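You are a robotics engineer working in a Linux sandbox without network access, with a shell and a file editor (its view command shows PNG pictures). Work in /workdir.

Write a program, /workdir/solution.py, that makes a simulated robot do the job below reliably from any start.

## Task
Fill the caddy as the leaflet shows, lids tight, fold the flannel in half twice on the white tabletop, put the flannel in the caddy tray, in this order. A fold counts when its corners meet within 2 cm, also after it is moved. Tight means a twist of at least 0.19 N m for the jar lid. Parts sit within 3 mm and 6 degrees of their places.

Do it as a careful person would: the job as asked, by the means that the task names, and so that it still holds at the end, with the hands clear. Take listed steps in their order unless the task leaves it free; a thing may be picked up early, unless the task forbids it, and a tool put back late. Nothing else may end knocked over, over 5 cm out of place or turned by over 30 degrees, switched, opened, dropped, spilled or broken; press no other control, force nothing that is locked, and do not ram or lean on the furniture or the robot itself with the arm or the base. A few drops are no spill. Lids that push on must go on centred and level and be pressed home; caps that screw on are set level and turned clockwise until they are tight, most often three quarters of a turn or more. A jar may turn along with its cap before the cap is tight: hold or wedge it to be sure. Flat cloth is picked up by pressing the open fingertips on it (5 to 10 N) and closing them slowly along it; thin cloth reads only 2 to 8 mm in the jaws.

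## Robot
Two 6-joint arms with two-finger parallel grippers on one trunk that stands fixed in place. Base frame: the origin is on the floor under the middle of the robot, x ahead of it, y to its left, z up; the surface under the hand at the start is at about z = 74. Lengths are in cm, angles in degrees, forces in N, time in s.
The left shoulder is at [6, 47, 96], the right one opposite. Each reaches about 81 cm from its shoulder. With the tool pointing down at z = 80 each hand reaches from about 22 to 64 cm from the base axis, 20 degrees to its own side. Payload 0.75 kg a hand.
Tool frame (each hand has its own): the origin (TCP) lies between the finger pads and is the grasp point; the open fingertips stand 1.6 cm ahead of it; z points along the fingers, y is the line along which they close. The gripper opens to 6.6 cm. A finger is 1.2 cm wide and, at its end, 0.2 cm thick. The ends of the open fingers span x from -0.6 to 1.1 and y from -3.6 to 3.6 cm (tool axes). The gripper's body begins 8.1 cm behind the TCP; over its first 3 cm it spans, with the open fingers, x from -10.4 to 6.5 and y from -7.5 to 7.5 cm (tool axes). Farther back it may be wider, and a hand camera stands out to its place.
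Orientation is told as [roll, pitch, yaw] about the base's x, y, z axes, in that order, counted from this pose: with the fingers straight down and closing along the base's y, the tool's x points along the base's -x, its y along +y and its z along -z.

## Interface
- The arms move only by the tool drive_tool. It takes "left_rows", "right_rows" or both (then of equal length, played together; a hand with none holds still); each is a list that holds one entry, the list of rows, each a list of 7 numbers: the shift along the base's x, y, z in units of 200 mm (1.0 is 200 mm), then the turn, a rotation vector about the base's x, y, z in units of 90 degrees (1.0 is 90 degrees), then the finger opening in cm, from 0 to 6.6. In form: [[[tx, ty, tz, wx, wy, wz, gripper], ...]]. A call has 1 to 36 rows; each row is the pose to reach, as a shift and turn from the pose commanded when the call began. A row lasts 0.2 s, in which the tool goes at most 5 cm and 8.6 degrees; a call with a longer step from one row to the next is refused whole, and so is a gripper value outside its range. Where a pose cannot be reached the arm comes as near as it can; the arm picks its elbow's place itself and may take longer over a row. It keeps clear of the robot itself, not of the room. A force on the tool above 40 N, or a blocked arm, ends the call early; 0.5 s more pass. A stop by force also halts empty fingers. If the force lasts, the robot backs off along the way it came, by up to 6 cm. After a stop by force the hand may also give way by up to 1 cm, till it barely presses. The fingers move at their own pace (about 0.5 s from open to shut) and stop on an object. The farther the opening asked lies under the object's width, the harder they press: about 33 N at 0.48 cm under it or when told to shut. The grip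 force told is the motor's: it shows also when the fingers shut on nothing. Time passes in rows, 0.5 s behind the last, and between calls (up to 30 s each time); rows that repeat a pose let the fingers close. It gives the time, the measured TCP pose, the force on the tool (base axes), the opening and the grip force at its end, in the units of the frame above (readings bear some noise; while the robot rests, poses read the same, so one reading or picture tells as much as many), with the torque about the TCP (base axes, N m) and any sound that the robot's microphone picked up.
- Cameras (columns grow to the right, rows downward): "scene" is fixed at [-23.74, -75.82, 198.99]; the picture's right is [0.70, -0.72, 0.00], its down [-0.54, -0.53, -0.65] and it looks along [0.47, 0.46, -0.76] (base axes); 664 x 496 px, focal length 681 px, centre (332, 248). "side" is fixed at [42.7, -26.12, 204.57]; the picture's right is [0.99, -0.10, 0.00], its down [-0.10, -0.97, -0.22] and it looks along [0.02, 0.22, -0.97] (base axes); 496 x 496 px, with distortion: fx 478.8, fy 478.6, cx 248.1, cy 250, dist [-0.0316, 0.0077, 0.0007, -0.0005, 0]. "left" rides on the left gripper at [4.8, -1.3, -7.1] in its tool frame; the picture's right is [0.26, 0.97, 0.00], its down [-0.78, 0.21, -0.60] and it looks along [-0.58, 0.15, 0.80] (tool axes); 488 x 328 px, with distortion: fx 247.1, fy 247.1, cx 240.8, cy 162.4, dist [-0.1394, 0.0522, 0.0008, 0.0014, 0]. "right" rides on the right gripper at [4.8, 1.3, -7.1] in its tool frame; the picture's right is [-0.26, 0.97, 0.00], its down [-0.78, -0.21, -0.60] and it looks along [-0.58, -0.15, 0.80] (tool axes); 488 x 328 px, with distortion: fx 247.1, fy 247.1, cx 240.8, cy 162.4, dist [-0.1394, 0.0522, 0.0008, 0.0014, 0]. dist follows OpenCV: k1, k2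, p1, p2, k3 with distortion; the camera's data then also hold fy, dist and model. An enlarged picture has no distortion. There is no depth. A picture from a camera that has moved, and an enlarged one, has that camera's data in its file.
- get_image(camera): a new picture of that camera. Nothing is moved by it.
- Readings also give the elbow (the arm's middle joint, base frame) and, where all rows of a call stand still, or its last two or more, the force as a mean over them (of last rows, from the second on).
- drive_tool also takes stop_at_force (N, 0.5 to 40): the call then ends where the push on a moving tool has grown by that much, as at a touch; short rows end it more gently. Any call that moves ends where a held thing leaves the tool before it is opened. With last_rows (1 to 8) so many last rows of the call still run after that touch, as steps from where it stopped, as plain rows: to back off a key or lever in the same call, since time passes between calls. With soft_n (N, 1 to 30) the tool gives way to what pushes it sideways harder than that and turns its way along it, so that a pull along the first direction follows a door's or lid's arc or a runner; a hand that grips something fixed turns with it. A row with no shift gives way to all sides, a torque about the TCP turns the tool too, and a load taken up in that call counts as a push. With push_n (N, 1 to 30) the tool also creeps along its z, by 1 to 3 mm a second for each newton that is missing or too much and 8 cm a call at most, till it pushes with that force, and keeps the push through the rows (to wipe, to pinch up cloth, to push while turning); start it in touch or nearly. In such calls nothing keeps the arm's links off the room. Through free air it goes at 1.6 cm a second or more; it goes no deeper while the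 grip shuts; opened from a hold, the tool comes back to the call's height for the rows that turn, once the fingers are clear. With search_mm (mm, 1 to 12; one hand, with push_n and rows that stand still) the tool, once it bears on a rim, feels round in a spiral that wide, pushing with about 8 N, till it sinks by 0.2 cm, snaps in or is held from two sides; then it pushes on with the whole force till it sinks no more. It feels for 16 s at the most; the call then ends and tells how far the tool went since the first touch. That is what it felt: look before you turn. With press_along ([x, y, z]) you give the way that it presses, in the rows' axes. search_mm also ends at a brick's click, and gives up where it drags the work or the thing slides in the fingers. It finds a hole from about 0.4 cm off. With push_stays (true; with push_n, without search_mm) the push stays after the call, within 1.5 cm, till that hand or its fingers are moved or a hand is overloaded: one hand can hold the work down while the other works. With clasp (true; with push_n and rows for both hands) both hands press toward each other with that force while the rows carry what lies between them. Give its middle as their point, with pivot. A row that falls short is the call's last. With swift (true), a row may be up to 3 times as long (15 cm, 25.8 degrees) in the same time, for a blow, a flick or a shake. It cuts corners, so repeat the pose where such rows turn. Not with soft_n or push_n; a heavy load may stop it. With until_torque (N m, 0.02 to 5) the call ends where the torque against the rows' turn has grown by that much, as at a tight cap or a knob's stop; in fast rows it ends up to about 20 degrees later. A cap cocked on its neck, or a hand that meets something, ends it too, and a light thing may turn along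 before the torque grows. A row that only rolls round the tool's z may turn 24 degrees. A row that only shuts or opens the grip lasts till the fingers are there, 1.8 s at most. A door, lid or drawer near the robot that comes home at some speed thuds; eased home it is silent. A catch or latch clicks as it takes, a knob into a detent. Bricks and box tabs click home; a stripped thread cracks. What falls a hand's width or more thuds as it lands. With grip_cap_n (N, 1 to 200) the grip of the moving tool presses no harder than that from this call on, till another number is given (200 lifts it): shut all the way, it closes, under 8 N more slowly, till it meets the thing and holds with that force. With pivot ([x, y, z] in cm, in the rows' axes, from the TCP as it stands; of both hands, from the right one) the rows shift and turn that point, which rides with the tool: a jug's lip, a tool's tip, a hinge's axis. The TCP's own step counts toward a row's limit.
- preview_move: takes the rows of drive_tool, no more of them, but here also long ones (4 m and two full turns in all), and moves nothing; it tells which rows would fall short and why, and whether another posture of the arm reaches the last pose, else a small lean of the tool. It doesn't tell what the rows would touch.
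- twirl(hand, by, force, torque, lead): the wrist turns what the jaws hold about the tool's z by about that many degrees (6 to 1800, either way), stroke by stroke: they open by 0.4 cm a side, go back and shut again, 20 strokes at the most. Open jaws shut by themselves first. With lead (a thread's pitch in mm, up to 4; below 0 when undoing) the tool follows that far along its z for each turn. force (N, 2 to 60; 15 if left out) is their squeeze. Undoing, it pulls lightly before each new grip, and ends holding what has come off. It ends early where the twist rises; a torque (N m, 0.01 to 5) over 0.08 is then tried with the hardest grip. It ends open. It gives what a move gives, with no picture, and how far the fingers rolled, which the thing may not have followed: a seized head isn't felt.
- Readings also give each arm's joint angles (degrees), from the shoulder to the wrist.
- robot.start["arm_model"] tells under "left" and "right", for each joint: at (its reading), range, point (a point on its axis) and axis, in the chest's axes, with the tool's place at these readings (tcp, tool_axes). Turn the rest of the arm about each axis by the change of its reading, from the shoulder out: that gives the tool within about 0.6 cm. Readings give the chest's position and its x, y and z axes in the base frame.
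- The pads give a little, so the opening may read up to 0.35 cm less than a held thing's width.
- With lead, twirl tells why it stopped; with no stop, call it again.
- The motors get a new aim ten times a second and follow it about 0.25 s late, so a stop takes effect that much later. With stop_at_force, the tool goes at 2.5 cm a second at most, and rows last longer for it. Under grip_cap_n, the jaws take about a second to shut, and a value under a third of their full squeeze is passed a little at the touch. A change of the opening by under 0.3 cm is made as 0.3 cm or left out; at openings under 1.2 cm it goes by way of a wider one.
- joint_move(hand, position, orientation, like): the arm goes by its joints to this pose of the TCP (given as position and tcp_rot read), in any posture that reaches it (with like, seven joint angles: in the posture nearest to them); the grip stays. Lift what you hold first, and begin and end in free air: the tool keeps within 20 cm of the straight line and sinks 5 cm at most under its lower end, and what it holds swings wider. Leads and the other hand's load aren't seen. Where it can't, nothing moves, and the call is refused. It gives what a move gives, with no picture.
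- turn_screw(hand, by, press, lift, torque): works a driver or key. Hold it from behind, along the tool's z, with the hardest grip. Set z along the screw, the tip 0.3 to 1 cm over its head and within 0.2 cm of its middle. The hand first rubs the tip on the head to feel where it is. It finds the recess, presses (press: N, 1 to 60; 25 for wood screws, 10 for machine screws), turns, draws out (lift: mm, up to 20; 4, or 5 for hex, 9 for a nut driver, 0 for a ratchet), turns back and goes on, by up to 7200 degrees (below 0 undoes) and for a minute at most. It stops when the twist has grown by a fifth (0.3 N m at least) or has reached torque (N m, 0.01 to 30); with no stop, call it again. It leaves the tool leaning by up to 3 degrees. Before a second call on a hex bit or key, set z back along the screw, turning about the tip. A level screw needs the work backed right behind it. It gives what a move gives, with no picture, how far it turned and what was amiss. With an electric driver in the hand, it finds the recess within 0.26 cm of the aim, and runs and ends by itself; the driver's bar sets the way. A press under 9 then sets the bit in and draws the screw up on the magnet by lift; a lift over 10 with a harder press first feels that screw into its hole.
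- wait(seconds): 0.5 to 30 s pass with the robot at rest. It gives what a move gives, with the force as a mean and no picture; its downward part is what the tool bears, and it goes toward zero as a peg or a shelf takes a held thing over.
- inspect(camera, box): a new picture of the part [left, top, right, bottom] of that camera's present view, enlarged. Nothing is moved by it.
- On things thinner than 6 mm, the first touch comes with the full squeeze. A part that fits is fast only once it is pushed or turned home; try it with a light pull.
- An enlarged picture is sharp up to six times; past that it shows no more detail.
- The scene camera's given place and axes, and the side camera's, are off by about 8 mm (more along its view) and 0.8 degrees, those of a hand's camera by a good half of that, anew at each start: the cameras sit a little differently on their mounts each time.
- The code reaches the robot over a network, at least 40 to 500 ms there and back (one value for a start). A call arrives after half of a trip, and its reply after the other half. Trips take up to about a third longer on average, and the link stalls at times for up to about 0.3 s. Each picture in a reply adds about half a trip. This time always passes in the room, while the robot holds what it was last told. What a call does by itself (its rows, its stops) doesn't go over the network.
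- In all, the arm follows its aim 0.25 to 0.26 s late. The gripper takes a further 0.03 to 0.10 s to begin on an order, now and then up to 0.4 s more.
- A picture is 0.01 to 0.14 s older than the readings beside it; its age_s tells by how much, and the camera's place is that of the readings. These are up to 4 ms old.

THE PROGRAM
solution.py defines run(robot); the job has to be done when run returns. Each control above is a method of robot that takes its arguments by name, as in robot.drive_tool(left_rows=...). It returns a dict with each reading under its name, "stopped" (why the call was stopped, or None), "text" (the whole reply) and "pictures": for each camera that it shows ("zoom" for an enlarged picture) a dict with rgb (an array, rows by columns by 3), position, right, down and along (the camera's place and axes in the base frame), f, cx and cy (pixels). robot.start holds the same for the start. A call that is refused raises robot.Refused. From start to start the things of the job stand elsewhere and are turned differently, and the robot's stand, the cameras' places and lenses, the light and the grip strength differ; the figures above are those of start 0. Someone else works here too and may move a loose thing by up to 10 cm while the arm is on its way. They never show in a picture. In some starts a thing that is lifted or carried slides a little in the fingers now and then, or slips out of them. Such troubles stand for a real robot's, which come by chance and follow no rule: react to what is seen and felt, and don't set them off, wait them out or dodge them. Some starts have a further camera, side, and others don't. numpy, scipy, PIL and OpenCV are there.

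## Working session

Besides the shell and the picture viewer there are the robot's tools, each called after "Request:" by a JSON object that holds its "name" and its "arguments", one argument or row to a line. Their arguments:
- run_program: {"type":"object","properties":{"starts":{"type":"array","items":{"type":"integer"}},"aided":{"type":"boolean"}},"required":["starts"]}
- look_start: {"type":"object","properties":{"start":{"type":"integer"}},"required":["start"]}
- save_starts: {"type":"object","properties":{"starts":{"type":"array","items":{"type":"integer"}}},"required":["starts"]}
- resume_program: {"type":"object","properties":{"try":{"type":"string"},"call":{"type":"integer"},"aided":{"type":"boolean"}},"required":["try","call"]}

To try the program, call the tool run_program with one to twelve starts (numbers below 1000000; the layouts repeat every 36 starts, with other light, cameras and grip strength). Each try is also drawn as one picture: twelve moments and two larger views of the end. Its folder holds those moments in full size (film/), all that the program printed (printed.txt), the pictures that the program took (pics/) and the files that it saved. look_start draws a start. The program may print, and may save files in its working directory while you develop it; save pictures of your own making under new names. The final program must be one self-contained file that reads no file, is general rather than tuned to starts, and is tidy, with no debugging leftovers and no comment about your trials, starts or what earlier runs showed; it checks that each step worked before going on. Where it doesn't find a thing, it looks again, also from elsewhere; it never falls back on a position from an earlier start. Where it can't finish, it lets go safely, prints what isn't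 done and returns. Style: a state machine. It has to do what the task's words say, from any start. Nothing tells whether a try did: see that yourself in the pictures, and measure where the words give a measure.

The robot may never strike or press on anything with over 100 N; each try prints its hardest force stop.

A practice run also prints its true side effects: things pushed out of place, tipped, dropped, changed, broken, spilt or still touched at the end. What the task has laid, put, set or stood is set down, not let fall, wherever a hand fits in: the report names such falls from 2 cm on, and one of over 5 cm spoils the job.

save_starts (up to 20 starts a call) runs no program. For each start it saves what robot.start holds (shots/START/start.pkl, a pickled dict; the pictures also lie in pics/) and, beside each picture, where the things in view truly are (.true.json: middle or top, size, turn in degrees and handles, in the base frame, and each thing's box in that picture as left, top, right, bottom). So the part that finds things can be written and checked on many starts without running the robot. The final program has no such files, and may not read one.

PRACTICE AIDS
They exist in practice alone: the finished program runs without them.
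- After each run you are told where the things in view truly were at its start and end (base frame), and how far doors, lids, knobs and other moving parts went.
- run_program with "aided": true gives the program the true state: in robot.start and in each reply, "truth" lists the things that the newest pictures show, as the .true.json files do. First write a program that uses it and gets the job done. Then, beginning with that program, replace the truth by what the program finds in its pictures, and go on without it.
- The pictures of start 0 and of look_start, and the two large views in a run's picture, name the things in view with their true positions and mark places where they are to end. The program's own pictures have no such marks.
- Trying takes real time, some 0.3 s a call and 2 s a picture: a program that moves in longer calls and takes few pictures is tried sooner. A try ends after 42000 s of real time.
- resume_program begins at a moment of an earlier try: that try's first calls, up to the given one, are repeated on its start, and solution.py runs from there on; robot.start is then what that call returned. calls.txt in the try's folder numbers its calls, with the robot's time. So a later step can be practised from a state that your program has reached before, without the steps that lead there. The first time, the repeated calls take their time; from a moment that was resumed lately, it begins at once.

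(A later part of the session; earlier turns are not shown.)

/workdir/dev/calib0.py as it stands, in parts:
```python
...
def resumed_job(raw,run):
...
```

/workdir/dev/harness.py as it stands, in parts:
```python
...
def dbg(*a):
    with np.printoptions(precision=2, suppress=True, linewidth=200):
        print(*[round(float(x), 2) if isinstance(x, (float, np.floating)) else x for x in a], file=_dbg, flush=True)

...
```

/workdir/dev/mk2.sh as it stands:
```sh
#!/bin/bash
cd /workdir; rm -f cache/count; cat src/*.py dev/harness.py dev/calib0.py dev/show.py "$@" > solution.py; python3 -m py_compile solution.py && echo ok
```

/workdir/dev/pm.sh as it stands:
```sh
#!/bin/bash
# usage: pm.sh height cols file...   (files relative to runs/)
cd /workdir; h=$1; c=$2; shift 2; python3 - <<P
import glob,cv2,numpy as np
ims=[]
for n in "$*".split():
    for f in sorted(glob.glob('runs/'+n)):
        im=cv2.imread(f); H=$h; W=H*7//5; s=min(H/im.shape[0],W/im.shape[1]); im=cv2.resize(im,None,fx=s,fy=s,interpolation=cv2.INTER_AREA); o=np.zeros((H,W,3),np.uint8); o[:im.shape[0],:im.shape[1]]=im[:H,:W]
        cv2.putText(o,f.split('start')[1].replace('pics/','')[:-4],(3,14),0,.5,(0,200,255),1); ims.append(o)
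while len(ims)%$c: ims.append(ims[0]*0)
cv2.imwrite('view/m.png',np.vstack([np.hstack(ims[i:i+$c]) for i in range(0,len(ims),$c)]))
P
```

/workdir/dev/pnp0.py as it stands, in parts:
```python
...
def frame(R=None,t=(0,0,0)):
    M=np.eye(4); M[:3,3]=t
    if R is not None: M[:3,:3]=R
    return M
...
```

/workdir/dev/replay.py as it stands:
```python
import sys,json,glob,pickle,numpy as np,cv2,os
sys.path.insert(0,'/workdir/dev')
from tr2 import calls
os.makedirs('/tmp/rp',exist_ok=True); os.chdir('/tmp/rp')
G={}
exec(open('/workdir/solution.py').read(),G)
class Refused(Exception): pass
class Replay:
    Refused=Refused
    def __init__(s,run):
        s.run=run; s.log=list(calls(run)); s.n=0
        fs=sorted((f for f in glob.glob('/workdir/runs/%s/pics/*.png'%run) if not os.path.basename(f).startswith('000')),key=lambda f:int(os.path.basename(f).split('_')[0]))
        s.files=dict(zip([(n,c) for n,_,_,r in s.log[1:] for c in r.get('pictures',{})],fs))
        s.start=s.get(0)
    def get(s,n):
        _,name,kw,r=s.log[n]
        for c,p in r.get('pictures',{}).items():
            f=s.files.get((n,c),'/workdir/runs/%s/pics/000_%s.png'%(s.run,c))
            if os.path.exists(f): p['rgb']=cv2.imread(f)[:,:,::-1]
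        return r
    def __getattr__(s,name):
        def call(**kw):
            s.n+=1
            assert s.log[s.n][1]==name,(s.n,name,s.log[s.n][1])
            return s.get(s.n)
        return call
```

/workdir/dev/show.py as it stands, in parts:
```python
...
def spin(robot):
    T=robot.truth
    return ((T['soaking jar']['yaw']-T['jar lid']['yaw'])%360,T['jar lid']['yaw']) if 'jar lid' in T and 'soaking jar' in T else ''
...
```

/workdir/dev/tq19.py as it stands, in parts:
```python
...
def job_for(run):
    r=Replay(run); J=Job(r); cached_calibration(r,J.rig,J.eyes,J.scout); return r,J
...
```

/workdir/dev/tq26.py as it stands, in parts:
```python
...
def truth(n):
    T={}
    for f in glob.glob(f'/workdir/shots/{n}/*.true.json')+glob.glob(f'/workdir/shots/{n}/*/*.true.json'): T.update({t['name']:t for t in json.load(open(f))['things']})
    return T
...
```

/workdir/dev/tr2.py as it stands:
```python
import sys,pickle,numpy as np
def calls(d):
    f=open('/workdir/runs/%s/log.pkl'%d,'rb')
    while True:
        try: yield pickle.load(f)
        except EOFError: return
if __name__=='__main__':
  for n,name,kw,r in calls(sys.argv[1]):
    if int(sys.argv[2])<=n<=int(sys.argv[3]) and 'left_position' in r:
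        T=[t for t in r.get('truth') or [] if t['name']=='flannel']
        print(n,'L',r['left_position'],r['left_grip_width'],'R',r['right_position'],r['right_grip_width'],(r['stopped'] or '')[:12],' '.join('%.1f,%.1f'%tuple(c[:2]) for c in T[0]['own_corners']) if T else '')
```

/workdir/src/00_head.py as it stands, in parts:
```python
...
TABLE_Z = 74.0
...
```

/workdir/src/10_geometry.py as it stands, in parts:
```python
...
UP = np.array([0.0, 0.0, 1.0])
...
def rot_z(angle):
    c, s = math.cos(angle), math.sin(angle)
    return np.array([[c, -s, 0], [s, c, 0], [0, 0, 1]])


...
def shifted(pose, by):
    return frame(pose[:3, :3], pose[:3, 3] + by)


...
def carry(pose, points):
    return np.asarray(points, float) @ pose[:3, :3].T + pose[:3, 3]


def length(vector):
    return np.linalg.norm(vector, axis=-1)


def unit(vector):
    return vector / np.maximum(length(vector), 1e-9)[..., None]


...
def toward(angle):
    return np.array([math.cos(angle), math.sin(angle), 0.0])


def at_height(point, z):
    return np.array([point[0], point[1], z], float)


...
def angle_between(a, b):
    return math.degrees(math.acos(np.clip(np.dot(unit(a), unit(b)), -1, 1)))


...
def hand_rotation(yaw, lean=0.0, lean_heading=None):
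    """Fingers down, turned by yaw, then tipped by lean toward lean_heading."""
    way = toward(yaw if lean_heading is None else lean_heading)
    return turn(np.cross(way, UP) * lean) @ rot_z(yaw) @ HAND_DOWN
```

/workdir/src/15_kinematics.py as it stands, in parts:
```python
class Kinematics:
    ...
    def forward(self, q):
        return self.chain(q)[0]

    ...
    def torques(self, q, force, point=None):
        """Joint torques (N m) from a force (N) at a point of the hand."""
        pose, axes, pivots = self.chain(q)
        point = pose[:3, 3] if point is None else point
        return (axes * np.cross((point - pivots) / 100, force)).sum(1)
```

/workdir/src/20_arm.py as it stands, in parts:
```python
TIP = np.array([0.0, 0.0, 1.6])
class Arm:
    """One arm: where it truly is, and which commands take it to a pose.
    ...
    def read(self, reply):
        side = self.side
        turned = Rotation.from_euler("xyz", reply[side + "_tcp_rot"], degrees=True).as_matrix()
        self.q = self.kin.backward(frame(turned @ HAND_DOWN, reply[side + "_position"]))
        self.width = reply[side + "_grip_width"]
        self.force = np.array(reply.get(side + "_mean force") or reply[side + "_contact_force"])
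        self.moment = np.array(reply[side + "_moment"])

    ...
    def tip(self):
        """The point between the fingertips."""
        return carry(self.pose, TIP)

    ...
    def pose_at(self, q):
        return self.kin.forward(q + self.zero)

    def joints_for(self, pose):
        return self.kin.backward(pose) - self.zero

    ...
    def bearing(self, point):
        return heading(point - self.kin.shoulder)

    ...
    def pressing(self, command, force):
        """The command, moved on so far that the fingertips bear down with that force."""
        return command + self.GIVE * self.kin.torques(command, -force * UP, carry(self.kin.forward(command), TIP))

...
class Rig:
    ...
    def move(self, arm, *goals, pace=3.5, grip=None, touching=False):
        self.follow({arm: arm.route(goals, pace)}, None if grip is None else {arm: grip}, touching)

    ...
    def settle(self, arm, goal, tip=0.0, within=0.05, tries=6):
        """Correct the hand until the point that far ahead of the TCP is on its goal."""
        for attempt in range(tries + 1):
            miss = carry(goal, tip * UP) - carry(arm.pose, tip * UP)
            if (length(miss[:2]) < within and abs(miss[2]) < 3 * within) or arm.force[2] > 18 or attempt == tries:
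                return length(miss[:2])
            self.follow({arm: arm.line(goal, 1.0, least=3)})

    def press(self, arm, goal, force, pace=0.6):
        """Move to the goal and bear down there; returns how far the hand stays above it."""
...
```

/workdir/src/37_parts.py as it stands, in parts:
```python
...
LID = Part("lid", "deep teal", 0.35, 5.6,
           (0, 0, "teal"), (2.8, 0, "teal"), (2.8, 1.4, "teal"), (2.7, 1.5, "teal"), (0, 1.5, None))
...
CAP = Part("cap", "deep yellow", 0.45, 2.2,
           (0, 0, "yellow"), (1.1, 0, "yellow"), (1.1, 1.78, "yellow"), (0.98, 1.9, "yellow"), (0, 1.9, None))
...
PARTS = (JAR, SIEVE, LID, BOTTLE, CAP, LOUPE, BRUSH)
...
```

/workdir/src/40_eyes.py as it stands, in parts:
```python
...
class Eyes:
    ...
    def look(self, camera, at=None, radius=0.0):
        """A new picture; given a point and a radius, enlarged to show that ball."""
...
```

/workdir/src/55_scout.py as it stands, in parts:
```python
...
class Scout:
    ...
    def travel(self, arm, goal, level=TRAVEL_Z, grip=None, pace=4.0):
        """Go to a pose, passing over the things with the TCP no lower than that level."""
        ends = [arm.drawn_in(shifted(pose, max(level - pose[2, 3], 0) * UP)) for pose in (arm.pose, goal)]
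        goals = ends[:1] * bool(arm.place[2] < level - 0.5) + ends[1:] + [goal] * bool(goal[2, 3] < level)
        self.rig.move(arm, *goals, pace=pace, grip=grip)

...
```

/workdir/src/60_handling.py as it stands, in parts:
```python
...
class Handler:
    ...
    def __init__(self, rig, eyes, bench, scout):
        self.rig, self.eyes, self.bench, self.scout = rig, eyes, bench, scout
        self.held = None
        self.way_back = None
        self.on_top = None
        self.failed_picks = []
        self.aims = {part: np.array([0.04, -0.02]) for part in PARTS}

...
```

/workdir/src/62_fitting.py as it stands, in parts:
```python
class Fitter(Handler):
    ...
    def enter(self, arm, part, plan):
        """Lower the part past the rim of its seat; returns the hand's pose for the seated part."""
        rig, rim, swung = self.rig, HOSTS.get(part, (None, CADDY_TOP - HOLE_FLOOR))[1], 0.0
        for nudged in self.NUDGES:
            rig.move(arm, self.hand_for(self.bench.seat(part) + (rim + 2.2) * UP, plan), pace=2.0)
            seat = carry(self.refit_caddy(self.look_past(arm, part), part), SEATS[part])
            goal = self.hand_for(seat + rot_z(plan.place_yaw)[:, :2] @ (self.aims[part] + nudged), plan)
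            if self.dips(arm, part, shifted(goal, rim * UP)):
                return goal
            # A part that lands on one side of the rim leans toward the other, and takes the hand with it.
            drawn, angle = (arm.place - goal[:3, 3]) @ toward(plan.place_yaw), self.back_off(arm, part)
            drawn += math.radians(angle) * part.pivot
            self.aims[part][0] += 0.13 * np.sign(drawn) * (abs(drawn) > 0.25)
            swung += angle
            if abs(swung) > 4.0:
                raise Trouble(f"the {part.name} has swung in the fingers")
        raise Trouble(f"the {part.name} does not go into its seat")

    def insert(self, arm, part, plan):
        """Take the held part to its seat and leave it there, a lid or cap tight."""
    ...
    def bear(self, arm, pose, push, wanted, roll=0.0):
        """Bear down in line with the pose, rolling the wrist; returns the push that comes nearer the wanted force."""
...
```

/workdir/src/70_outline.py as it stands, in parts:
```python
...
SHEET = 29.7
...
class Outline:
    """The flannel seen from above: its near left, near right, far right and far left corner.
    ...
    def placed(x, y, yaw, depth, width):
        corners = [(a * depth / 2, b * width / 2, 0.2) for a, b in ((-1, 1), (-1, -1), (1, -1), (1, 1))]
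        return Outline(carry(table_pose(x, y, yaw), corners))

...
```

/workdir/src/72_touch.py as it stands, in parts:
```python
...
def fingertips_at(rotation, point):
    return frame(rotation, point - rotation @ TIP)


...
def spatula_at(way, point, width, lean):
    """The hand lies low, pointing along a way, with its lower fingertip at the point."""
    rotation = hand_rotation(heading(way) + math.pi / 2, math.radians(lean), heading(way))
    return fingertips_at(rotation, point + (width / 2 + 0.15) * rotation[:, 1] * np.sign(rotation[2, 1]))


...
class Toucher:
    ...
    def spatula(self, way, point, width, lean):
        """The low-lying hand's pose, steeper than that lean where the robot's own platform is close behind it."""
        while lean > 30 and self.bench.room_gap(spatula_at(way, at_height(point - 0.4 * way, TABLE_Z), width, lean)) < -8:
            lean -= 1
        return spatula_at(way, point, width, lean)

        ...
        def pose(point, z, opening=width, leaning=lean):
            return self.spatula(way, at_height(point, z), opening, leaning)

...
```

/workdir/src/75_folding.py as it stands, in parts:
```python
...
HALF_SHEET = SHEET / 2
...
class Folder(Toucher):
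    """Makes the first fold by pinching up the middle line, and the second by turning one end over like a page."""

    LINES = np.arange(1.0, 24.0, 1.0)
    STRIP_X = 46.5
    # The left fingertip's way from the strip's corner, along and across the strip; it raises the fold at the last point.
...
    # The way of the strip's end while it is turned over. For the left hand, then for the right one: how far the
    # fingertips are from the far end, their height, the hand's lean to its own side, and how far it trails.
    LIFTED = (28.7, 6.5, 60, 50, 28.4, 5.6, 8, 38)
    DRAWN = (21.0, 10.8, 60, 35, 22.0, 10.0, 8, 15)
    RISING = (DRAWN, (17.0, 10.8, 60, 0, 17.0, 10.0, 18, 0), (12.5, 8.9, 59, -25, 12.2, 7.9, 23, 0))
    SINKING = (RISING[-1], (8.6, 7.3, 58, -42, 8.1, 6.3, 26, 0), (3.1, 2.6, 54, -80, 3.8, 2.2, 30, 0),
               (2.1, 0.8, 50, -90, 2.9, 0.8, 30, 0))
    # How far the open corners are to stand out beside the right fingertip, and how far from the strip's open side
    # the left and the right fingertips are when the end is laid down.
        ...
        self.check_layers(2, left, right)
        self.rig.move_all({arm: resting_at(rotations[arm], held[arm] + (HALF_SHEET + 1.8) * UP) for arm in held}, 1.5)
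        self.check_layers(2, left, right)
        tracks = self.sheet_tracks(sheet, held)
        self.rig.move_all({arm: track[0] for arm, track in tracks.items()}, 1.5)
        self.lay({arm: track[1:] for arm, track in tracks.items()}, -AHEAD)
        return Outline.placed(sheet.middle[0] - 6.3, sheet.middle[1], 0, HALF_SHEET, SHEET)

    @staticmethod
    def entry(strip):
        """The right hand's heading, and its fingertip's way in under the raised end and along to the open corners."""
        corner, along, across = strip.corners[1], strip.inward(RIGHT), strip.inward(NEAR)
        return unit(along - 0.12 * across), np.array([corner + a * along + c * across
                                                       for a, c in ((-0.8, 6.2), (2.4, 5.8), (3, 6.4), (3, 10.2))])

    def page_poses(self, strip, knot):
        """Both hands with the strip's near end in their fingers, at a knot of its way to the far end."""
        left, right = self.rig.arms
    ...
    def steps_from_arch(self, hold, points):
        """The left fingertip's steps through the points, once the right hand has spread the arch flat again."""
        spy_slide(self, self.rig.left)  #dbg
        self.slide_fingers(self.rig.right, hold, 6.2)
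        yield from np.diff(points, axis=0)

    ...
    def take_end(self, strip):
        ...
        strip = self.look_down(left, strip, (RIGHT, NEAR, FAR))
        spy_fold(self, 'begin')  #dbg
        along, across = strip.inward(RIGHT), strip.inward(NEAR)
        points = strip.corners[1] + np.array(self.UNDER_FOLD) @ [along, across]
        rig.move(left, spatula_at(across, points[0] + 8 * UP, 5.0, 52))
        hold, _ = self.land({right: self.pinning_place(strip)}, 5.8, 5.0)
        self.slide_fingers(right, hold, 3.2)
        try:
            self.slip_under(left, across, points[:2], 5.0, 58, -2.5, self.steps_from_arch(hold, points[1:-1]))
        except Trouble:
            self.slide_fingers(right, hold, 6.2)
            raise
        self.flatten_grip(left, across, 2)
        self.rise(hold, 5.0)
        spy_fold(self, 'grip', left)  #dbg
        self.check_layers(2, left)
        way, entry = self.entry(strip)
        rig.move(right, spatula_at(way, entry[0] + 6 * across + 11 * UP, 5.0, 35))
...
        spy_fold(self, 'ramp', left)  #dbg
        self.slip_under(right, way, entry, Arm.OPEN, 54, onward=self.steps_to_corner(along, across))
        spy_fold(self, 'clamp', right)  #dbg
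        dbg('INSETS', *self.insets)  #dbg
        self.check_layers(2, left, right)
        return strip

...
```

```bash
cd /workdir && cat > dev/tq38.py <<'P'
import glob,re,sys,numpy as np
for d in sorted(sum((glob.glob('runs/%s_*'%r) for r in sys.argv[1:]),[])):
    R=[]
    for l in open(d+'/debug.txt'):
        if l.startswith('bear') and ' 24.0 tau' in l:
            v=[float(x) for x in re.findall(r'-?\d+\.?\d*',l)]
            if len(v)==11: R.append(v)
    if len(R)<12: continue
    R=np.array(R); rel=np.degrees(np.unwrap(np.radians(R[:,9]))); hard=R[:,0]>40; t=rel>rel[-1]-6; t&=np.roll(t,1); 
    b=hard&(rel<rel[-1]-25); p=hard&t
    print(d[-5:],'turn %.0f base %.2f plateau %.2f rise %.2f n %d force %.0f push %.0f z %.2f'%(rel[-1]-rel[0],R[b,2].mean(),R[p,2].mean(),R[p,2].mean()-R[b,2].mean(),p.sum(),R[p,5].mean(),R[p,0].mean(),R[p,8].mean()),'slip %.2f'%(np.abs(np.diff(np.degrees(np.unwrap(np.radians(R[:,10])))))[p[1:]].mean()/24))
P
python3 dev/tq38.py 161 162 172 173; grep -n "GIVE\|SAG\|FRICTION" src/20_arm.py | head -5; grep -n "def read" -A14 src/20_arm.py
```

```text
10021 turn 510 base 0.03 plateau 0.23 rise 0.20 n 5 force 30 push 49 z 0.16 slip 0.67
10022 turn 508 base 0.11 plateau 0.37 rise 0.26 n 6 force 30 push 51 z 0.02 slip 0.90
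10023 turn 507 base 0.07 plateau 0.29 rise 0.22 n 7 force 29 push 49 z 0.11 slip 0.91
10024 turn 508 base 0.03 plateau 0.24 rise 0.21 n 7 force 28 push 49 z 0.00 slip 0.93
10025 turn 512 base 0.08 plateau 0.35 rise 0.27 n 6 force 29 push 52 z -0.01 slip 0.88
10026 turn 505 base 0.10 plateau 0.32 rise 0.22 n 7 force 29 push 52 z 0.04 slip 0.93
10027 turn 511 base -0.03 plateau 0.22 rise 0.25 n 2 force 31 push 45 z 0.11 slip 0.92
10028 turn 509 base 0.10 plateau 0.33 rise 0.23 n 6 force 29 push 51 z 0.09 slip 0.87
10029 turn 509 base 0.14 plateau 0.36 rise 0.22 n 6 force 29 push 49 z 0.00 slip 0.91
10030 turn 505 base 0.10 plateau 0.29 rise 0.19 n 6 force 29 push 50 z -0.03 slip 0.91
10031 turn 535 base 0.06 plateau 0.28 rise 0.22 n 5 force 29 push 46 z 0.06 slip 0.92
10032 turn 510 base -0.00 plateau 0.23 rise 0.23 n 4 force 30 push 48 z 0.18 slip 0.89
10033 turn 567 base 0.08 plateau 0.39 rise 0.31 n 4 force 32 push 45 z 0.03 slip 0.91
10034 turn 506 base 0.01 plateau 0.21 rise 0.20 n 15 force 28 push 49 z 0.13 slip 0.91
10035 turn 506 base 0.03 plateau 0.23 rise 0.20 n 7 force 29 push 51 z 0.09 slip 0.92
10036 turn 511 base 0.10 plateau 0.32 rise 0.22 n 4 force 30 push 48 z 0.01 slip 0.92
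10037 turn 555 base 0.03 plateau 0.36 rise 0.33 n 3 force 32 push 42 z 0.11 slip 0.89
10038 turn 504 base 0.03 plateau 0.23 rise 0.20 n 7 force 28 push 50 z 0.03 slip 0.92
10039 turn 508 base 0.04 plateau 0.24 rise 0.20 n 7 force 29 push 49 z 0.08 slip 0.92
10041 turn 511 base -0.02 plateau 0.24 rise 0.27 n 6 force 29 push 45 z -0.03 slip 0.91
10042 turn 509 base 0.08 plateau 0.32 rise 0.24 n 7 force 30 push 45 z 0.12 slip 0.90
10043 turn 506 base 0.09 plateau 0.29 rise 0.20 n 7 force 29 push 48 z 0.06 slip 0.92
10044 turn 506 base 0.13 plateau 0.36 rise 0.23 n 6 force 29 push 50 z -0.05 slip 0.90
10047 turn 508 base 0.03 plateau 0.20 rise 0.17 n 20 force 28 push 48 z -0.04 slip 0.92
10048 turn 506 base 0.03 plateau 0.25 rise 0.22 n 7 force 29 push 50 z 0.13 slip 0.92
10049 turn 513 base 0.07 plateau 0.23 rise 0.16 n 6 force 28 push 44 z 0.06 slip 0.94
10050 turn 534 base 0.05 plateau 0.24 rise 0.19 n 5 force 29 push 46 z -0.01 slip 0.93
10051 turn 509 base 0.08 plateau 0.23 rise 0.16 n 6 force 28 push 47 z 0.08 slip 0.92
10052 turn 508 base 0.09 plateau 0.21 rise 0.12 n 6 force 28 push 45 z 0.07 slip 0.94
10054 turn 507 base 0.04 plateau 0.20 rise 0.16 n 20 force 29 push 50 z 0.05 slip 0.92
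10055 turn 505 base 0.05 plateau 0.23 rise 0.18 n 8 force 29 push 47 z 0.16 slip 0.92
10056 turn 542 base 0.08 plateau 0.31 rise 0.24 n 3 force 30 push 52 z -0.01 slip 0.92
10057 turn 510 base 0.02 plateau 0.26 rise 0.24 n 5 force 30 push 47 z 0.05 slip 0.91
10059 turn 513 base 0.07 plateau 0.30 rise 0.22 n 6 force 30 push 48 z 0.02 slip 0.91
10060 turn 507 base 0.05 plateau 0.24 rise 0.18 n 7 force 29 push 51 z 0.04 slip 0.93
10062 turn 532 base 0.07 plateau 0.28 rise 0.21 n 5 force 30 push 49 z 0.02 slip 0.90
10063 turn 526 base -0.02 plateau 0.16 rise 0.18 n 255 force 28 push 48 z 0.13 slip 0.92
10064 turn 507 base 0.10 plateau 0.30 rise 0.20 n 6 force 30 push 43 z 0.01 slip 0.92
10065 turn 528 base 0.14 plateau 0.36 rise 0.22 n 5 force 30 push 49 z -0.01 slip 0.91
10066 turn 540 base 0.09 plateau 0.26 rise 0.17 n 2 force 27 push 41 z 0.08 slip 0.83
10067 turn 507 base 0.03 plateau 0.28 rise 0.25 n 7 force 29 push 46 z 0.02 slip 0.93
10068 turn 540 base 0.02 plateau 0.22 rise 0.20 n 5 force 30 push 45 z 0.19 slip 0.90
13:    SAG = np.radians([0.0, 0.14, 0.11, 0.42, 0.40, 0.0])
14:    FRICTION = np.radians([0.14, 0.19, 0.10, 0.15, 0.18, 0.16])
15:    GIVE = np.radians([0.14, 0.14, 0.11, 0.42, 0.40, 0.40])
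16:    LOAD_FRICTION = np.radians([0.0, 0.08, 0.08, 0.0, 0.0, 0.0])
90:        return -self.SAG * load, self.FRICTION + self.LOAD_FRICTION * np.abs(load)
28:    def read(self, reply):
29-        side = self.side
30-        turned = Rotation.from_euler("xyz", reply[side + "_tcp_rot"], degrees=True).as_matrix()
31-        self.q = self.kin.backward(frame(turned @ HAND_DOWN, reply[side + "_position"]))
32-        self.width = reply[side + "_grip_width"]
33-        self.force = np.array(reply.get(side + "_mean force") or reply[side + "_contact_force"])
34-        self.moment = np.array(reply[side + "_moment"])
35-
36-    @property
37-    def pose(self):
38-        return self.pose_at(self.q)
39-
40-    @property
41-    def place(self):
42-        return self.pose[:3, 3]
```

```bash
cd /workdir && cat > dev/tq39.py <<'P'
import glob,re,sys,numpy as np,collections
D=collections.defaultdict(list)
for d in sorted(sum((glob.glob('runs/%s_*'%r) for r in sys.argv[1:]),[])):
    seen=set(); last=None
    for l in open(d+'/debug.txt'):
        w=l.split(); v=[float(x) for x in re.findall(r'-?\d+\.?\d*',l)]
        if l.startswith('pick right'): yaw=v[3]
        elif w and w[0]=='enter' and w[1] not in seen:
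            seen.add(w[1]); c,s=np.cos(yaw),np.sin(yaw); last=[int(d[-5:]),v[1],v[2]*c+v[3]*s,-v[2]*s+v[3]*c,0]; D[w[1]].append(last)
        elif w and w[0]=='swing' and last: last[4]=v[0]; last=None
        elif w and w[0]=='down': last=None
for k,v in D.items():
    v=np.array(v); m=np.median(v[:,1]); print(k,len(v),'median above %.2f'%m,' | '.join('%d: %.2f (%.2f %.2f) %.0f'%(r[0]%100,*r[1:]) for r in v if r[1]>m+0.13))
P
python3 dev/tq39.py 161 162 172 173; grep -c "^swing" runs/17[23]_*/debug.txt | sed 's/.*start//; s/.debug.txt//' | tr '\n' ' '; grep -hE "^(touch|swing) (brush|loupe)" runs/17[23]_*/debug.txt | grep -B1 "^swing" | grep -v "^--" | cut -c1-90
```

```text
jar 47 median above -0.03 23: 0.91 (0.06 -0.03) -1 | 29: 0.18 (0.03 0.01) 0 | 38: 0.13 (-0.03 -0.02) 0 | 45: 0.15 (0.09 -0.02) 0 | 46: 0.58 (0.06 -0.05) -0 | 63: 0.47 (-0.25 0.06) -14
sieve 43 median above -0.02 68: 0.12 (-0.03 0.03) 0
lid 43 median above 0.22 23: 0.67 (0.33 0.06) 8 | 31: 0.39 (0.22 -0.05) 0 | 33: 0.43 (0.23 -0.05) 0 | 37: 0.48 (0.33 0.03) 0 | 50: 0.62 (0.14 0.01) 0 | 56: 0.44 (0.35 0.01) 0 | 58: 0.65 (0.13 0.01) 9 | 62: 0.49 (0.27 0.02) 0 | 63: 0.55 (0.24 0.03) 0 | 66: 0.76 (0.23 0.02) 3 | 68: 0.59 (0.16 -0.04) 0
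bottle 40 median above 0.01 27: 0.66 (0.09 -0.06) 2 | 35: 0.55 (0.31 -0.01) 6
cap 40 median above -0.01 35: 0.13 (0.06 -0.01) 0 | 37: 0.14 (0.08 -0.00) 0 | 41: 0.18 (0.11 -0.04) 0 | 42: 0.23 (0.06 -0.03) 0 | 47: 0.24 (0.06 0.02) 0 | 50: 0.24 (0.14 0.09) 0 | 51: 0.26 (0.13 -0.11) 0 | 68: 0.23 (0.25 0.03) 0
loupe 40 median above -0.01 28: 0.24 (0.49 -0.15) 0 | 35: 0.21 (0.08 -0.03) 0 | 41: 0.48 (0.14 0.05) -3 | 49: 0.14 (0.06 0.05) 0 | 51: 0.86 (-0.12 -0.20) 0 | 66: 0.75 (0.01 0.03) 0
brush 39 median above -0.01 23: 0.55 (0.12 0.06) 1
10045:0 10046:3 10047:2 10048:0 10049:0 10050:0 10051:12 10052:2 10053:0 10054:0 10055:0 10056:0 10057:0 10058:15 10059:0 10060:0 10061:0 10062:0 10063:1 10064:0 10065:1 10066:4 10067:0 10068:0 touch loupe 0.03 0.44 [ 0.08 -0.01 -0.01] [-2.5  0.3 16.7] 3.9
swing loupe -0.44 [ 0.    0.    0.01 -0.03] 0.83 39
touch brush 0.04 0.27 [-0.02 -0.09 -0.18] [-1.7 -1.  13. ] 3.0
swing brush 0.11 [ 0.   0.   0.  -0.1] 0.96 25
touch loupe 0.14 0.31 [ 0.07  0.18 -0.14] [-6.4  0.4  9.5] 3.7
swing loupe 0.07 [-0.    0.    0.01 -0.04] 0.65 34
touch loupe 0.02 0.54 [0.21 0.02 0.09] [-1.8 -0.7  8.4] 3.8
swing loupe 0.35 [-0.   -0.    0.    0.01] 0.71 37
touch loupe 0.15 0.55 [0.12 0.01 0.1 ] [-1.7 -1.2 13.8] 2.7
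swing loupe 0.12 [-0.   -0.    0.01 -0.01] 0.67 35
touch brush 0.1 0.53 [ 0.14 -0.07  0.08] [-6.3 -2.3 12.9] 3.0
swing brush -0.03 [ 0.   -0.   -0.   -0.02] 1.0 24
touch brush 0.03 0.61 [0.16 0.05 0.16] [-0.1 -0.3 15.1] 3.8
swing brush 0.21 [-0.02  0.    0.01 -0.03] 1.0 24
touch brush 0.04 0.55 [0.12 0.03 0.1 ] [-1.1 -0.9 16.2] 3.4
swing brush 0.14 [-0.02 -0.02  0.    0.28] 0.96 23
touch brush 0.01 0.55 [0.24 0.   0.1 ] [-1.4 -1.2 14. ] 2.8
swing brush 0.04 [-0.    0.01 -0.01 -0.07] 1.0 24
touch brush 0.09 0.39 [-0.11 -0.02 -0.06] [-3.3  0.1 12.5] 2.0
swing brush 0.02 [ 0.    0.   -0.   -0.05] 1.0 24
touch brush 0.04 0.39 [ 0.13 -0.04 -0.06] [-1.6 -1.   9.3] 3.7
swing brush -0.06 [ 0.    0.   -0.   -0.03] 1.0 24
touch brush 0.1 0.39 [ 0.09 -0.1  -0.06] [ 1.6  0.2 12.9] 3.2
swing brush 0.01 [ 0.    0.   -0.   -0.04] 1.0 24
touch brush 0.04 0.56 [0.04 0.09 0.11] [-4.  -0.9 14.8] 4.0
swing brush -1.02 [ 0.   -0.01  0.02  0.1 ] 1.0 22
touch brush 0.02 0.53 [0.19 0.06 0.08] [-0.8 -1.2 16.4] 3.7
swing brush -0.53 [ 0.    0.    0.01 -0.08] 1.0 22
touch brush 0.03 0.14 [ 0.1   0.03 -0.31] [-2.7 -2.  12.8] 3.8
swing brush -0.11 [-0.01  0.01  0.01 -0.12] 0.96 22
touch brush 0.04 0.23 [ 0.08  0.07 -0.22] [-1.  -1.8 11.1] 3.8
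swing brush -0.27 [-0.    0.01  0.01 -0.1 ] 0.96 22
touch loupe 0.07 0.36 [ 0.01  0.09 -0.09] [-3.3 -0.6 10.8] 2.5
swing loupe -1.5 [ 0.02 -0.   -0.02 -0.01] 0.71 29
touch loupe 0.09 0.47 [0.07 0.01 0.02] [-8.6 -6.5  8. ] 4.0
swing loupe 0.39 [-0.03 -0.01  0.01  0.06] 0.58 28
touch loupe 0.04 0.41 [-0.01  0.01 -0.04] [-1.2 -0.9 11.7] 2.5
swing loupe 0.15 [-0.02 -0.    0.02 -0.  ] 0.6 29
```

```bash
cd /workdir && for s in 10060 10062 10059; do grep -n "" runs/173_start$s/calls.txt | grep -E "get_image|inspect" | tail -42 | head -22 | cut -c1-60 | awk -F'[: ]+' '{printf "%s ",$2}'; echo; tr '\n' ' ' < runs/173_start$s/debug.txt | grep -oE "CORNER \[[^]]*\]|slid moved \[\[[^|]*\]\]" | tr '\n' ' '; echo; done; cat dev/pc.py | head -20; sed -n 480,500p runs/173_start10060/calls.txt | cut -c1-100
```

```text
542 544 546 550 552 554 565 569 571 573 579 581 583 584 585 586 588 590 591 592 593 595 
CORNER [3.59 2.56] slid moved [[0.0, 0.0], [0.0, 0.0], [0.0, 0.0], [0.0, 0.0]] CORNER [4.22 2.35] slid moved [[0.0, 0.0], [0.0, 0.0], [0.0, 0.0], [0.0, 0.0]] 
395 397 399 410 412 414 427 429 431 432 449 462 464 466 479 480 484 485 488 491 496 498 
CORNER [3.46 3.37] CORNER [3.2  2.38] slid moved [[0.0, 0.0], [0.0, 0.0], [0.0, 0.0], [0.0, 0.0]] CORNER [3.21 2.65] slid moved [[0.0, 0.0], [0.0, 0.0], [0.0, 0.0], [0.0, 0.0]] 
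416 418 420 435 438 440 453 455 457 458 474 487 489 491 505 506 510 511 514 517 522 524 
CORNER [2.92 2.67] CORNER [2.95 2.35] slid moved [[0.0, 0.0], [0.0, 0.0], [0.0, 0.0], [0.0, 0.0]] CORNER [4.07 1.5 ] slid moved [[0.0, 0.0], [0.0, 0.0], [0.0, 0.0], [0.0, 0.0]] 
"""pc.py height cols RUN:call ... -> view/m.png (picture taken at or next after that call)"""
import sys,glob,os,cv2,numpy as np; sys.path.insert(0,'/workdir/dev')
from tr2 import calls
H,cols=int(sys.argv[1]),int(sys.argv[2]); ims=[]; C={}
for a in sys.argv[3:]:
    run,n=a.split(':'); 
    if run not in C:
        log=list(calls(run)); fs=sorted((f for f in glob.glob('/workdir/runs/%s/pics/*.png'%run) if not os.path.basename(f).startswith('000')),key=lambda f:int(os.path.basename(f).split('_')[0]))
        C[run]=list(zip([n for n,_,_,r in log[1:] for c in r.get('pictures',{})],fs))
    for k in n.split(','):
        k,f=next((m,f) for m,f in C[run] if m>=int(k)); im=cv2.imread(f); im=cv2.resize(im,(int(H*1.49),H),interpolation=cv2.INTER_CUBIC)
        cv2.putText(im,'%s:%d'%(run.split('start')[1],k),(4,16),0,.55,(0,255,255),1); ims.append(im)
while len(ims)%cols: ims.append(0*ims[0])
cv2.imwrite('/workdir/view/m.png',np.vstack([np.hstack(ims[k:k+cols]) for k in range(0,len(ims),cols)]))
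480 769.3 s drive_tool
481 769.4 s get_image
482 774.2 s drive_tool
483 775.6 s drive_tool
484 776.9 s drive_tool
485 778.1 s drive_tool
486 779.3 s drive_tool
487 780.5 s drive_tool
488 782.3 s drive_tool
489 783.7 s drive_tool
490 790.3 s drive_tool
491 792.5 s drive_tool
492 796.9 s drive_tool
493 800.9 s drive_tool
494 801.0 s get_image
495 802.8 s drive_tool
496 802.9 s get_image
497 807.6 s drive_tool
498 807.7 s get_image
499 810.8 s drive_tool
500 812.4 s drive_tool
```

```bash
cd /workdir && dev/pm.sh 270 4 173_start10060/{lslid1,grip,ramp,under}.jpg 173_start10062/{lslid1,grip,ramp,under}.jpg 173_start10059/{lslid1,grip,ramp,under}.jpg 161_start10026/{lslid1,grip,ramp,under}.jpg
```

```text
(no output)
```

View /workdir/view/m.png

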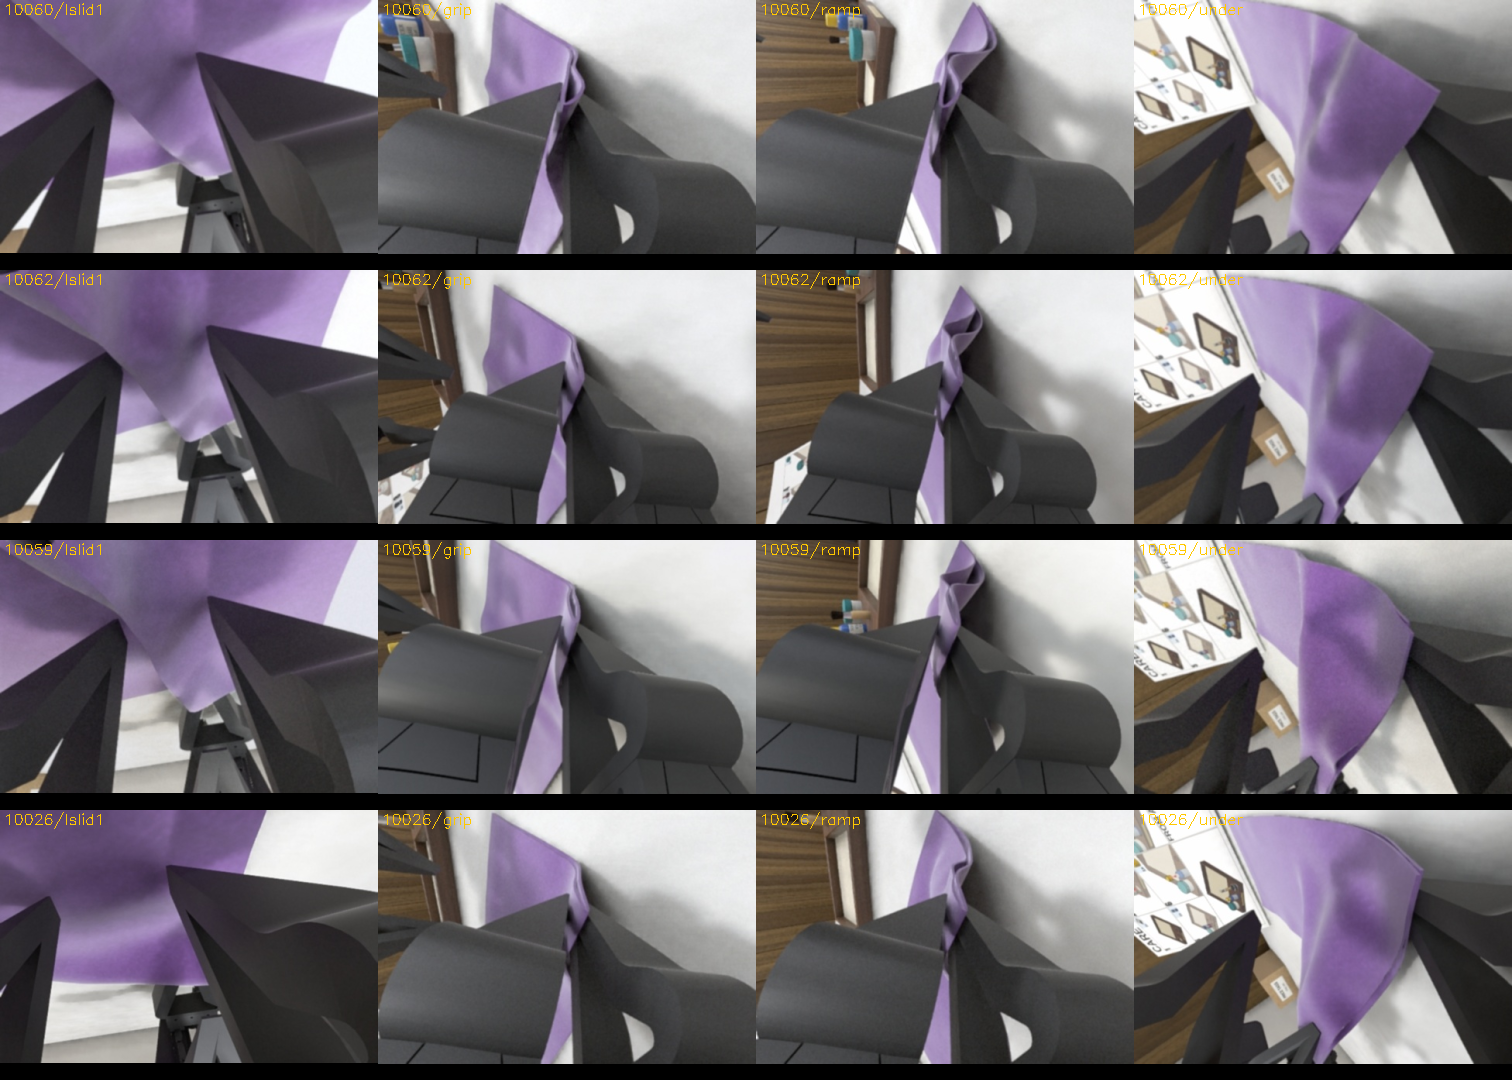

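```bash
cd /workdir && cat dev/rs.py dev/exp93.py | cut -c1-260; cat cache/var cache/sources; grep -n "SEEN" runs/173_start1006[02]/debug.txt | cut -c1-120; grep -n "def torques" -A8 src/15_kinematics.py; python3 - <<'P'
import sys; sys.path.insert(0,'/workdir/dev')
from tq19 import *
r,J=job_for('172_start10047'); F=J.folder
for X in (46.5,48,50):
  strip=Outline.placed(X,10,-90,HALF_SHEET,SHEET); way,P=F.entry(strip)
  print(X,[round(angle_between(F.spatula(way,p,6.6,60)[:3,2],-UP)) for p in P],[round(angle_between(F.spatula(way,p,5.0,60)[:3,2],-UP)) for p in P])
P
```

```text
def resumed_cloth(raw):
    """finds the run and call that this resume starts from, and restores the job from its log"""
    import glob,re
    want=np.array(raw.start['right_position']+raw.start['left_position']); best=(9,)
    for run in open('/workdir/cache/sources').read().split():
        for d in glob.glob('/workdir/runs/%s'%run):
            f=open(d+'/log.pkl','rb'); last=None
            try:
                while True:
                    k,name,_,e=_pk.load(f); last=e if 'right_position' in e else last
                    best=min(best,(length(np.array(last['right_position']+last['left_position'])-want)+abs(last['t']-raw.start['t'])/300,-k,d.split('/')[-1]))
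            except EOFError: pass
    _,n,run=best; n=-n; robot,job=resumed_job(raw,run); job.to_do=[]; job.bench.seated=list(PARTS); job.eyes.look('scene'); c=robot.truth['caddy']
    if length(job.eyes.caddy[:2,3]-c['centre'][:2])>1.5: job.eyes.caddy=table_pose(*c['centre'][:2],c['yaw'])
    for l in open('/workdir/runs/%s/debug.txt'%run):
        if l.startswith('SEEN'):
            w=l.replace('[',' ').replace(']',' ').split()
            if int(w[1])<=n+1: job.folds=int(w[2]); job.flannel=Outline.placed(*map(float,w[3:6]),SHEET/(1+(job.folds>0)),SHEET/(1+(job.folds>1))); job.drags=int(job.folds==1 and abs(float(w[5]))>45)
    dbg('FROM',run,n,best[0]); return robot,job
class Enough(Exception): pass
def main(raw):
    global spy_fold
    robot,job=resumed_cloth(raw); V=eval(open('/workdir/cache/var').read()); v=V[counter()%len(V)]; dbg('VAR',v); F=job.folder
    for k,x in v.items(): setattr(F,k,x)
    if 'pin' in v:
        a,c,lean=v['pin']
        F.pinning_place=lambda strip:(hand_rotation(heading(-strip.inward(NEAR)), math.radians(lean)), strip.corners[1] + a * strip.inward(RIGHT) + c * strip.inward(NEAR) + 0.2 * UP)
    old=spy_fold
    def spy(me,label,what=None):
        old(me,label,what)
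        if label==v.get('stop'): raise Enough
    spy_fold=spy
    if job.folds==2:
        lay=F.lay
        def watched(tracks,way):
            (arm,track),=tracks.items(); c=robot.truth['caddy']; M=carry(table_pose(*c['centre'][:2],c['yaw']),[*TRAY_MIDDLE,0]); a=0
            for b in np.linspace(1,len(track),6).astype(int):
                F.rig.follow({arm:(arm.line(track[0],1.5) if not a else [])+[arm.joints_for(p) for p in track[a:b]]}); a=b
                jpg('lay%02d'%b,F.eyes.look('scene',M+4*UP-4*way,17)); C=np.array(robot.truth['flannel']['own_corners'])[F._u]-M
                dbg('LAY',b,-C@way,C@np.cross(UP,way),C[:,2])
            lay({arm:track[-1:]},way)
        if v.get('watch',0): F.lay=watched
    job.TRIES=v.get('tries',1)
    try: job.run()
    except Enough: pass
[dict(MISS=0.0), {}]
161_* 162_*
runs/173_start10060/debug.txt:208:SEEN 446 0 [49.   4.4  5.5] [28.2 29.9 28.7 30.1] [1.  0.8 0.8 1. ] true 
runs/173_start10060/debug.txt:210:SEEN 461 0 [41.9  1.2  0.4] [29.9 29.7 30.1 29.6] [1.  0.9 0.7 1. ] true 
runs/173_start10060/debug.txt:214:SEEN 481 1 [36.5  1.1  0.7] [30.1 14.6 29.7 14.7] [1.  0.6 0.9 1. ] true gaps [0.7 1.1
runs/173_start10060/debug.txt:216:SEEN 496 1 [ 46.9  -0.1 -91.7] [29.7 14.9 30.  14.6] [1.  1.  0.9 0.4] true gaps [0.7 
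runs/173_start10060/debug.txt:230:SEEN 550 2 [43.4 -1.3 12.5] [15.3 15.  14.9 15.9] [1.  0.5 0.5 0.8] true spread 4.47 x
runs/173_start10060/debug.txt:240:SEEN 583 2 [ 56.1 -32.4 -94.1] [14.  14.8 16.9 15.3] [1.  1.  0.9 0.8] true spread 3.8
runs/173_start10060/debug.txt:244:SEEN 590 2 [ 56.1 -32.4 -94.1] [14.  14.8 16.9 15.4] [1.  1.  0.9 0.8] true spread 3.8
runs/173_start10060/debug.txt:248:SEEN 597 2 [ 56.1 -32.4 -94. ] [14.  14.8 16.9 15.4] [1.  1.  0.9 0.8] true spread 3.8
runs/173_start10060/debug.txt:252:SEEN 604 2 [ 56.1 -32.3 -94.1] [14.  14.8 16.9 15.3] [1.  1.  0.9 0.8] true spread 3.8
runs/173_start10060/debug.txt:256:SEEN 611 2 [ 56.1 -32.3 -94.1] [14.  14.8 16.9 15.4] [1.  1.  0.9 0.8] true spread 3.8
runs/173_start10060/debug.txt:260:SEEN 618 2 [ 56.1 -32.3 -94.1] [14.  14.8 16.9 15.4] [1.  1.  0.9 0.8] true spread 3.8
runs/173_start10062/debug.txt:201:SEEN 414 0 [50.   4.4  5.6] [28.  29.6 28.5 29.8] [1.  1.  0.8 1. ] true 
runs/173_start10062/debug.txt:203:SEEN 429 0 [41.9  1.3  1.4] [29.8 29.5 29.6 29.7] [1. 1. 1. 1.] true 
runs/173_start10062/debug.txt:207:SEEN 449 1 [36.1  1.1  0.3] [29.9 14.8 29.7 14.6] [1.  0.8 0.9 1. ] true gaps [0.3 0.5
runs/173_start10062/debug.txt:209:SEEN 464 1 [ 46.4   1.  -89.4] [29.9 14.9 29.7 14.8] [1. 1. 1. 1.] true gaps [0.3 0.5]
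runs/173_start10062/debug.txt:225:SEEN 520 2 [44.8  0.8  6. ] [15.  15.4 15.4 15. ] [1.  0.8 0.6 0.9] true spread 3.74 x
runs/173_start10062/debug.txt:235:SEEN 552 2 [ 48.7 -29.1 -73.3] [14.3 15.3 15.4 14.7] [1.  0.9 1.  0.9] true spread 3.1
44:    def torques(self, q, force, point=None):
45-        """Joint torques (N m) from a force (N) at a point of the hand."""
46-        pose, axes, pivots = self.chain(q)
47-        point = pose[:3, 3] if point is None else point
48-        return (axes * np.cross((point - pivots) / 100, force)).sum(1)
46.5 [37, 58, 58, 58] [33, 56, 56, 56]
48 [48, 58, 58, 58] [44, 56, 56, 56]
50 [58, 60, 60, 60] [56, 60, 60, 60]
```

```bash
cd /workdir && python3 - <<'P'
p='src/75_folding.py'; s=open(p).read()
s=s.replace("""    @staticmethod
    def entry(strip):""","""    def entry(self, strip):""")
s=s.replace("""        return unit(along - 0.12 * across), np.array([corner + a * along + c * across
                                                       for a, c in ((-0.8, 6.2), (2.4, 5.8), (3, 6.4), (3, 10.2))])""",
"""        return unit(along - 0.12 * across), corner + np.array(self.UNDER_END) @ [along, across]""")
s=s.replace("""    # The left fingertip's way from the strip's corner, along and across the strip; it raises the fold at the last point.
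    UNDER_FOLD = ((7.8, -1.2), (6.8, 1.7), (2.2, 4.2), (2.2, 2.7), (3.7, 3.0))
""","""    # The left and the right fingertip's ways from the strip's corner, along and across the strip.
    UNDER_FOLD = ((7.8, -1.2), (6.8, 1.7), (2.2, 4.2), (2.2, 2.7))
    UNDER_END = ((-0.8, 6.2), (2.4, 5.8), (3, 6.4), (3, 10.2))
    # Where the left hand holds the fold up meanwhile: along, across, height, its lean and its roll.
    RAISED = (3.7, 3.0, 6.0, 60, 0)
""")
s=s.replace("self.steps_from_arch(hold, points[1:-1])","self.steps_from_arch(hold, points[1:])")
s=s.replace("""        rig.move(left, spatula_at(across, at_height(points[-1], TABLE_Z + 6.0), 0.0, 60), pace=1.0)
""","""        *place, lean, roll = self.RAISED
        place = at_height(strip.corners[1], TABLE_Z) + np.array(place) @ [along, across, UP]
        rig.move(left, spatula_at(across, place, 0.0, lean) @ frame(rot_z(math.radians(-roll))), pace=1.0)
""")
open(p,'w').write(s)

p='src/62_fitting.py'; s=open(p).read()
s=s.replace("""            # A part that lands on one side of the rim leans toward the other, and takes the hand with it.
""","""            # A part that lands on one side of the rim leans toward the other, and takes the hand with it.
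            # That is where a hole lies, whereas a neck lies the other way.
""")
s=s.replace("self.aims[part][0] += 0.13 * np.sign(drawn) * (abs(drawn) > 0.25)","self.aims[part][0] += (-0.13 if part in (LID, CAP) else 0.13) * np.sign(drawn) * (abs(drawn) > 0.25)")
open(p,'w').write(s)
p='src/60_handling.py'; s=open(p).read()
s=s.replace("self.aims = {part: np.array([0.04, -0.02]) for part in PARTS}","self.aims = {part: np.array([{LID: -0.04, CAP: 0.0}.get(part, 0.04), -0.02]) for part in PARTS}")
open(p,'w').write(s)
P
echo "161_* 162_* 172_* 173_*" > cache/sources
cat > dev/exp95.py <<'P'
def main(raw):
    robot,job=resumed_job(raw,'173_start10063'); rig=job.rig; R=rig.right; F=job.fitter
    R.lag=R.pressing(R.q+R.lag,48)-R.q
    top=R.tip.copy(); dbg('top',top,R.force,np.degrees(R.q)); rig.move(R,shifted(R.pose,3*UP),pace=1.0); job.eyes.look('right')
    begin=R.pose_at(np.append(R.joints_for(fingertips_at(hand_rotation(0.25),top))[:5],math.radians(-160)))
    out=toward(R.bearing(top)); plain=Arm.pressing
    for wanted,side,grip in ((0,(0,0),4.2),(29,(0,0),4.2),(34,(0,0),4.2),(30,(8,0),4.0),(30,(-8,0),4.0),(30,(0,8),4.0),(30,(0,-8),4.0),(30,(0,13),3.8)):
        job.scout.travel(R,shifted(begin,1.5*UP),begin[2,3]+1.5,grip=grip); rig.settle(R,shifted(begin,UP),TIP[2],.08,3)
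        if wanted: rig.press(R,begin,10.)
        push=38.*bool(wanted); T=[]; k=0
        try:
            while R.q[5]<math.radians(140):
                f=min(k/2,1)*(side[0]*out+side[1]*np.cross(UP,out)); k+=1
                Arm.pressing=lambda s,c,force:c+s.GIVE*s.kin.torques(c,f-force*UP,carry(s.kin.forward(c),TIP))
                push=F.bear(R,begin,push,wanted,24.)*bool(wanted); T.append([-R.moment@R.pose[:3,2],*R.force,length(R.force),*(R.tip-top)])
        except Trouble as e: dbg('STOP',e)
        Arm.pressing=plain; T=np.array(T)[3:]; job.eyes.look('right')
        dbg('RES',wanted,side,T.mean(0),'max',T[:,4].max(),'last',T[-1,5:],robot.truth['caddy']['centre'],spin(robot))
        rig.move(R,shifted(R.pose,1.2*UP),pace=1.)
P
dev/mk2.sh dev/exp95.py; python3 - <<'P'
import sys; sys.path.insert(0,'/workdir/dev')
from tr2 import calls
for n,name,a,r in calls('173_start10063'):
    if 255<n<300 and 'right_position' in r and n%2: print(n,r['right_position'],r['right_contact_force'][2],r['right_joint angles'][-1])
P
```

```text
ok
257 [50.51, -35.73, 82.52] 29.1 3.2
259 [50.5, -35.65, 82.46] 29.0 49.5
261 [50.53, -35.64, 82.44] 25.3 96.1
263 [50.58, -35.71, 82.4] 29.6 142.5
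265 [50.76, -35.65, 84.13] -1.8 -22.4
267 [50.67, -35.71, 83.24] 2.4 -160.1
269 [50.52, -35.76, 83.14] -3.0 -160.0
271 [50.52, -35.85, 82.39] 20.3 -136.8
273 [50.48, -35.81, 82.36] 26.5 -89.8
275 [50.49, -35.76, 82.32] 28.4 -44.1
277 [50.51, -35.81, 82.32] 27.7 -0.1
279 [50.52, -35.79, 82.3] 28.5 43.6
281 [50.56, -35.74, 82.29] 31.6 88.0
283 [50.61, -35.75, 82.29] 28.2 132.1
285 [50.46, -35.77, 83.32] -6.2 154.4
287 [50.84, -35.83, 84.13] -2.9 -160.0
289 [50.68, -35.79, 82.32] 14.4 -160.1
291 [50.57, -35.82, 82.32] 23.3 -114.8
293 [50.53, -35.82, 82.33] 28.0 -70.2
295 [50.49, -35.8, 82.33] 28.2 -26.2
297 [50.5, -35.8, 82.32] 31.6 17.6
299 [50.48, -35.72, 82.28] 29.6 61.8
```

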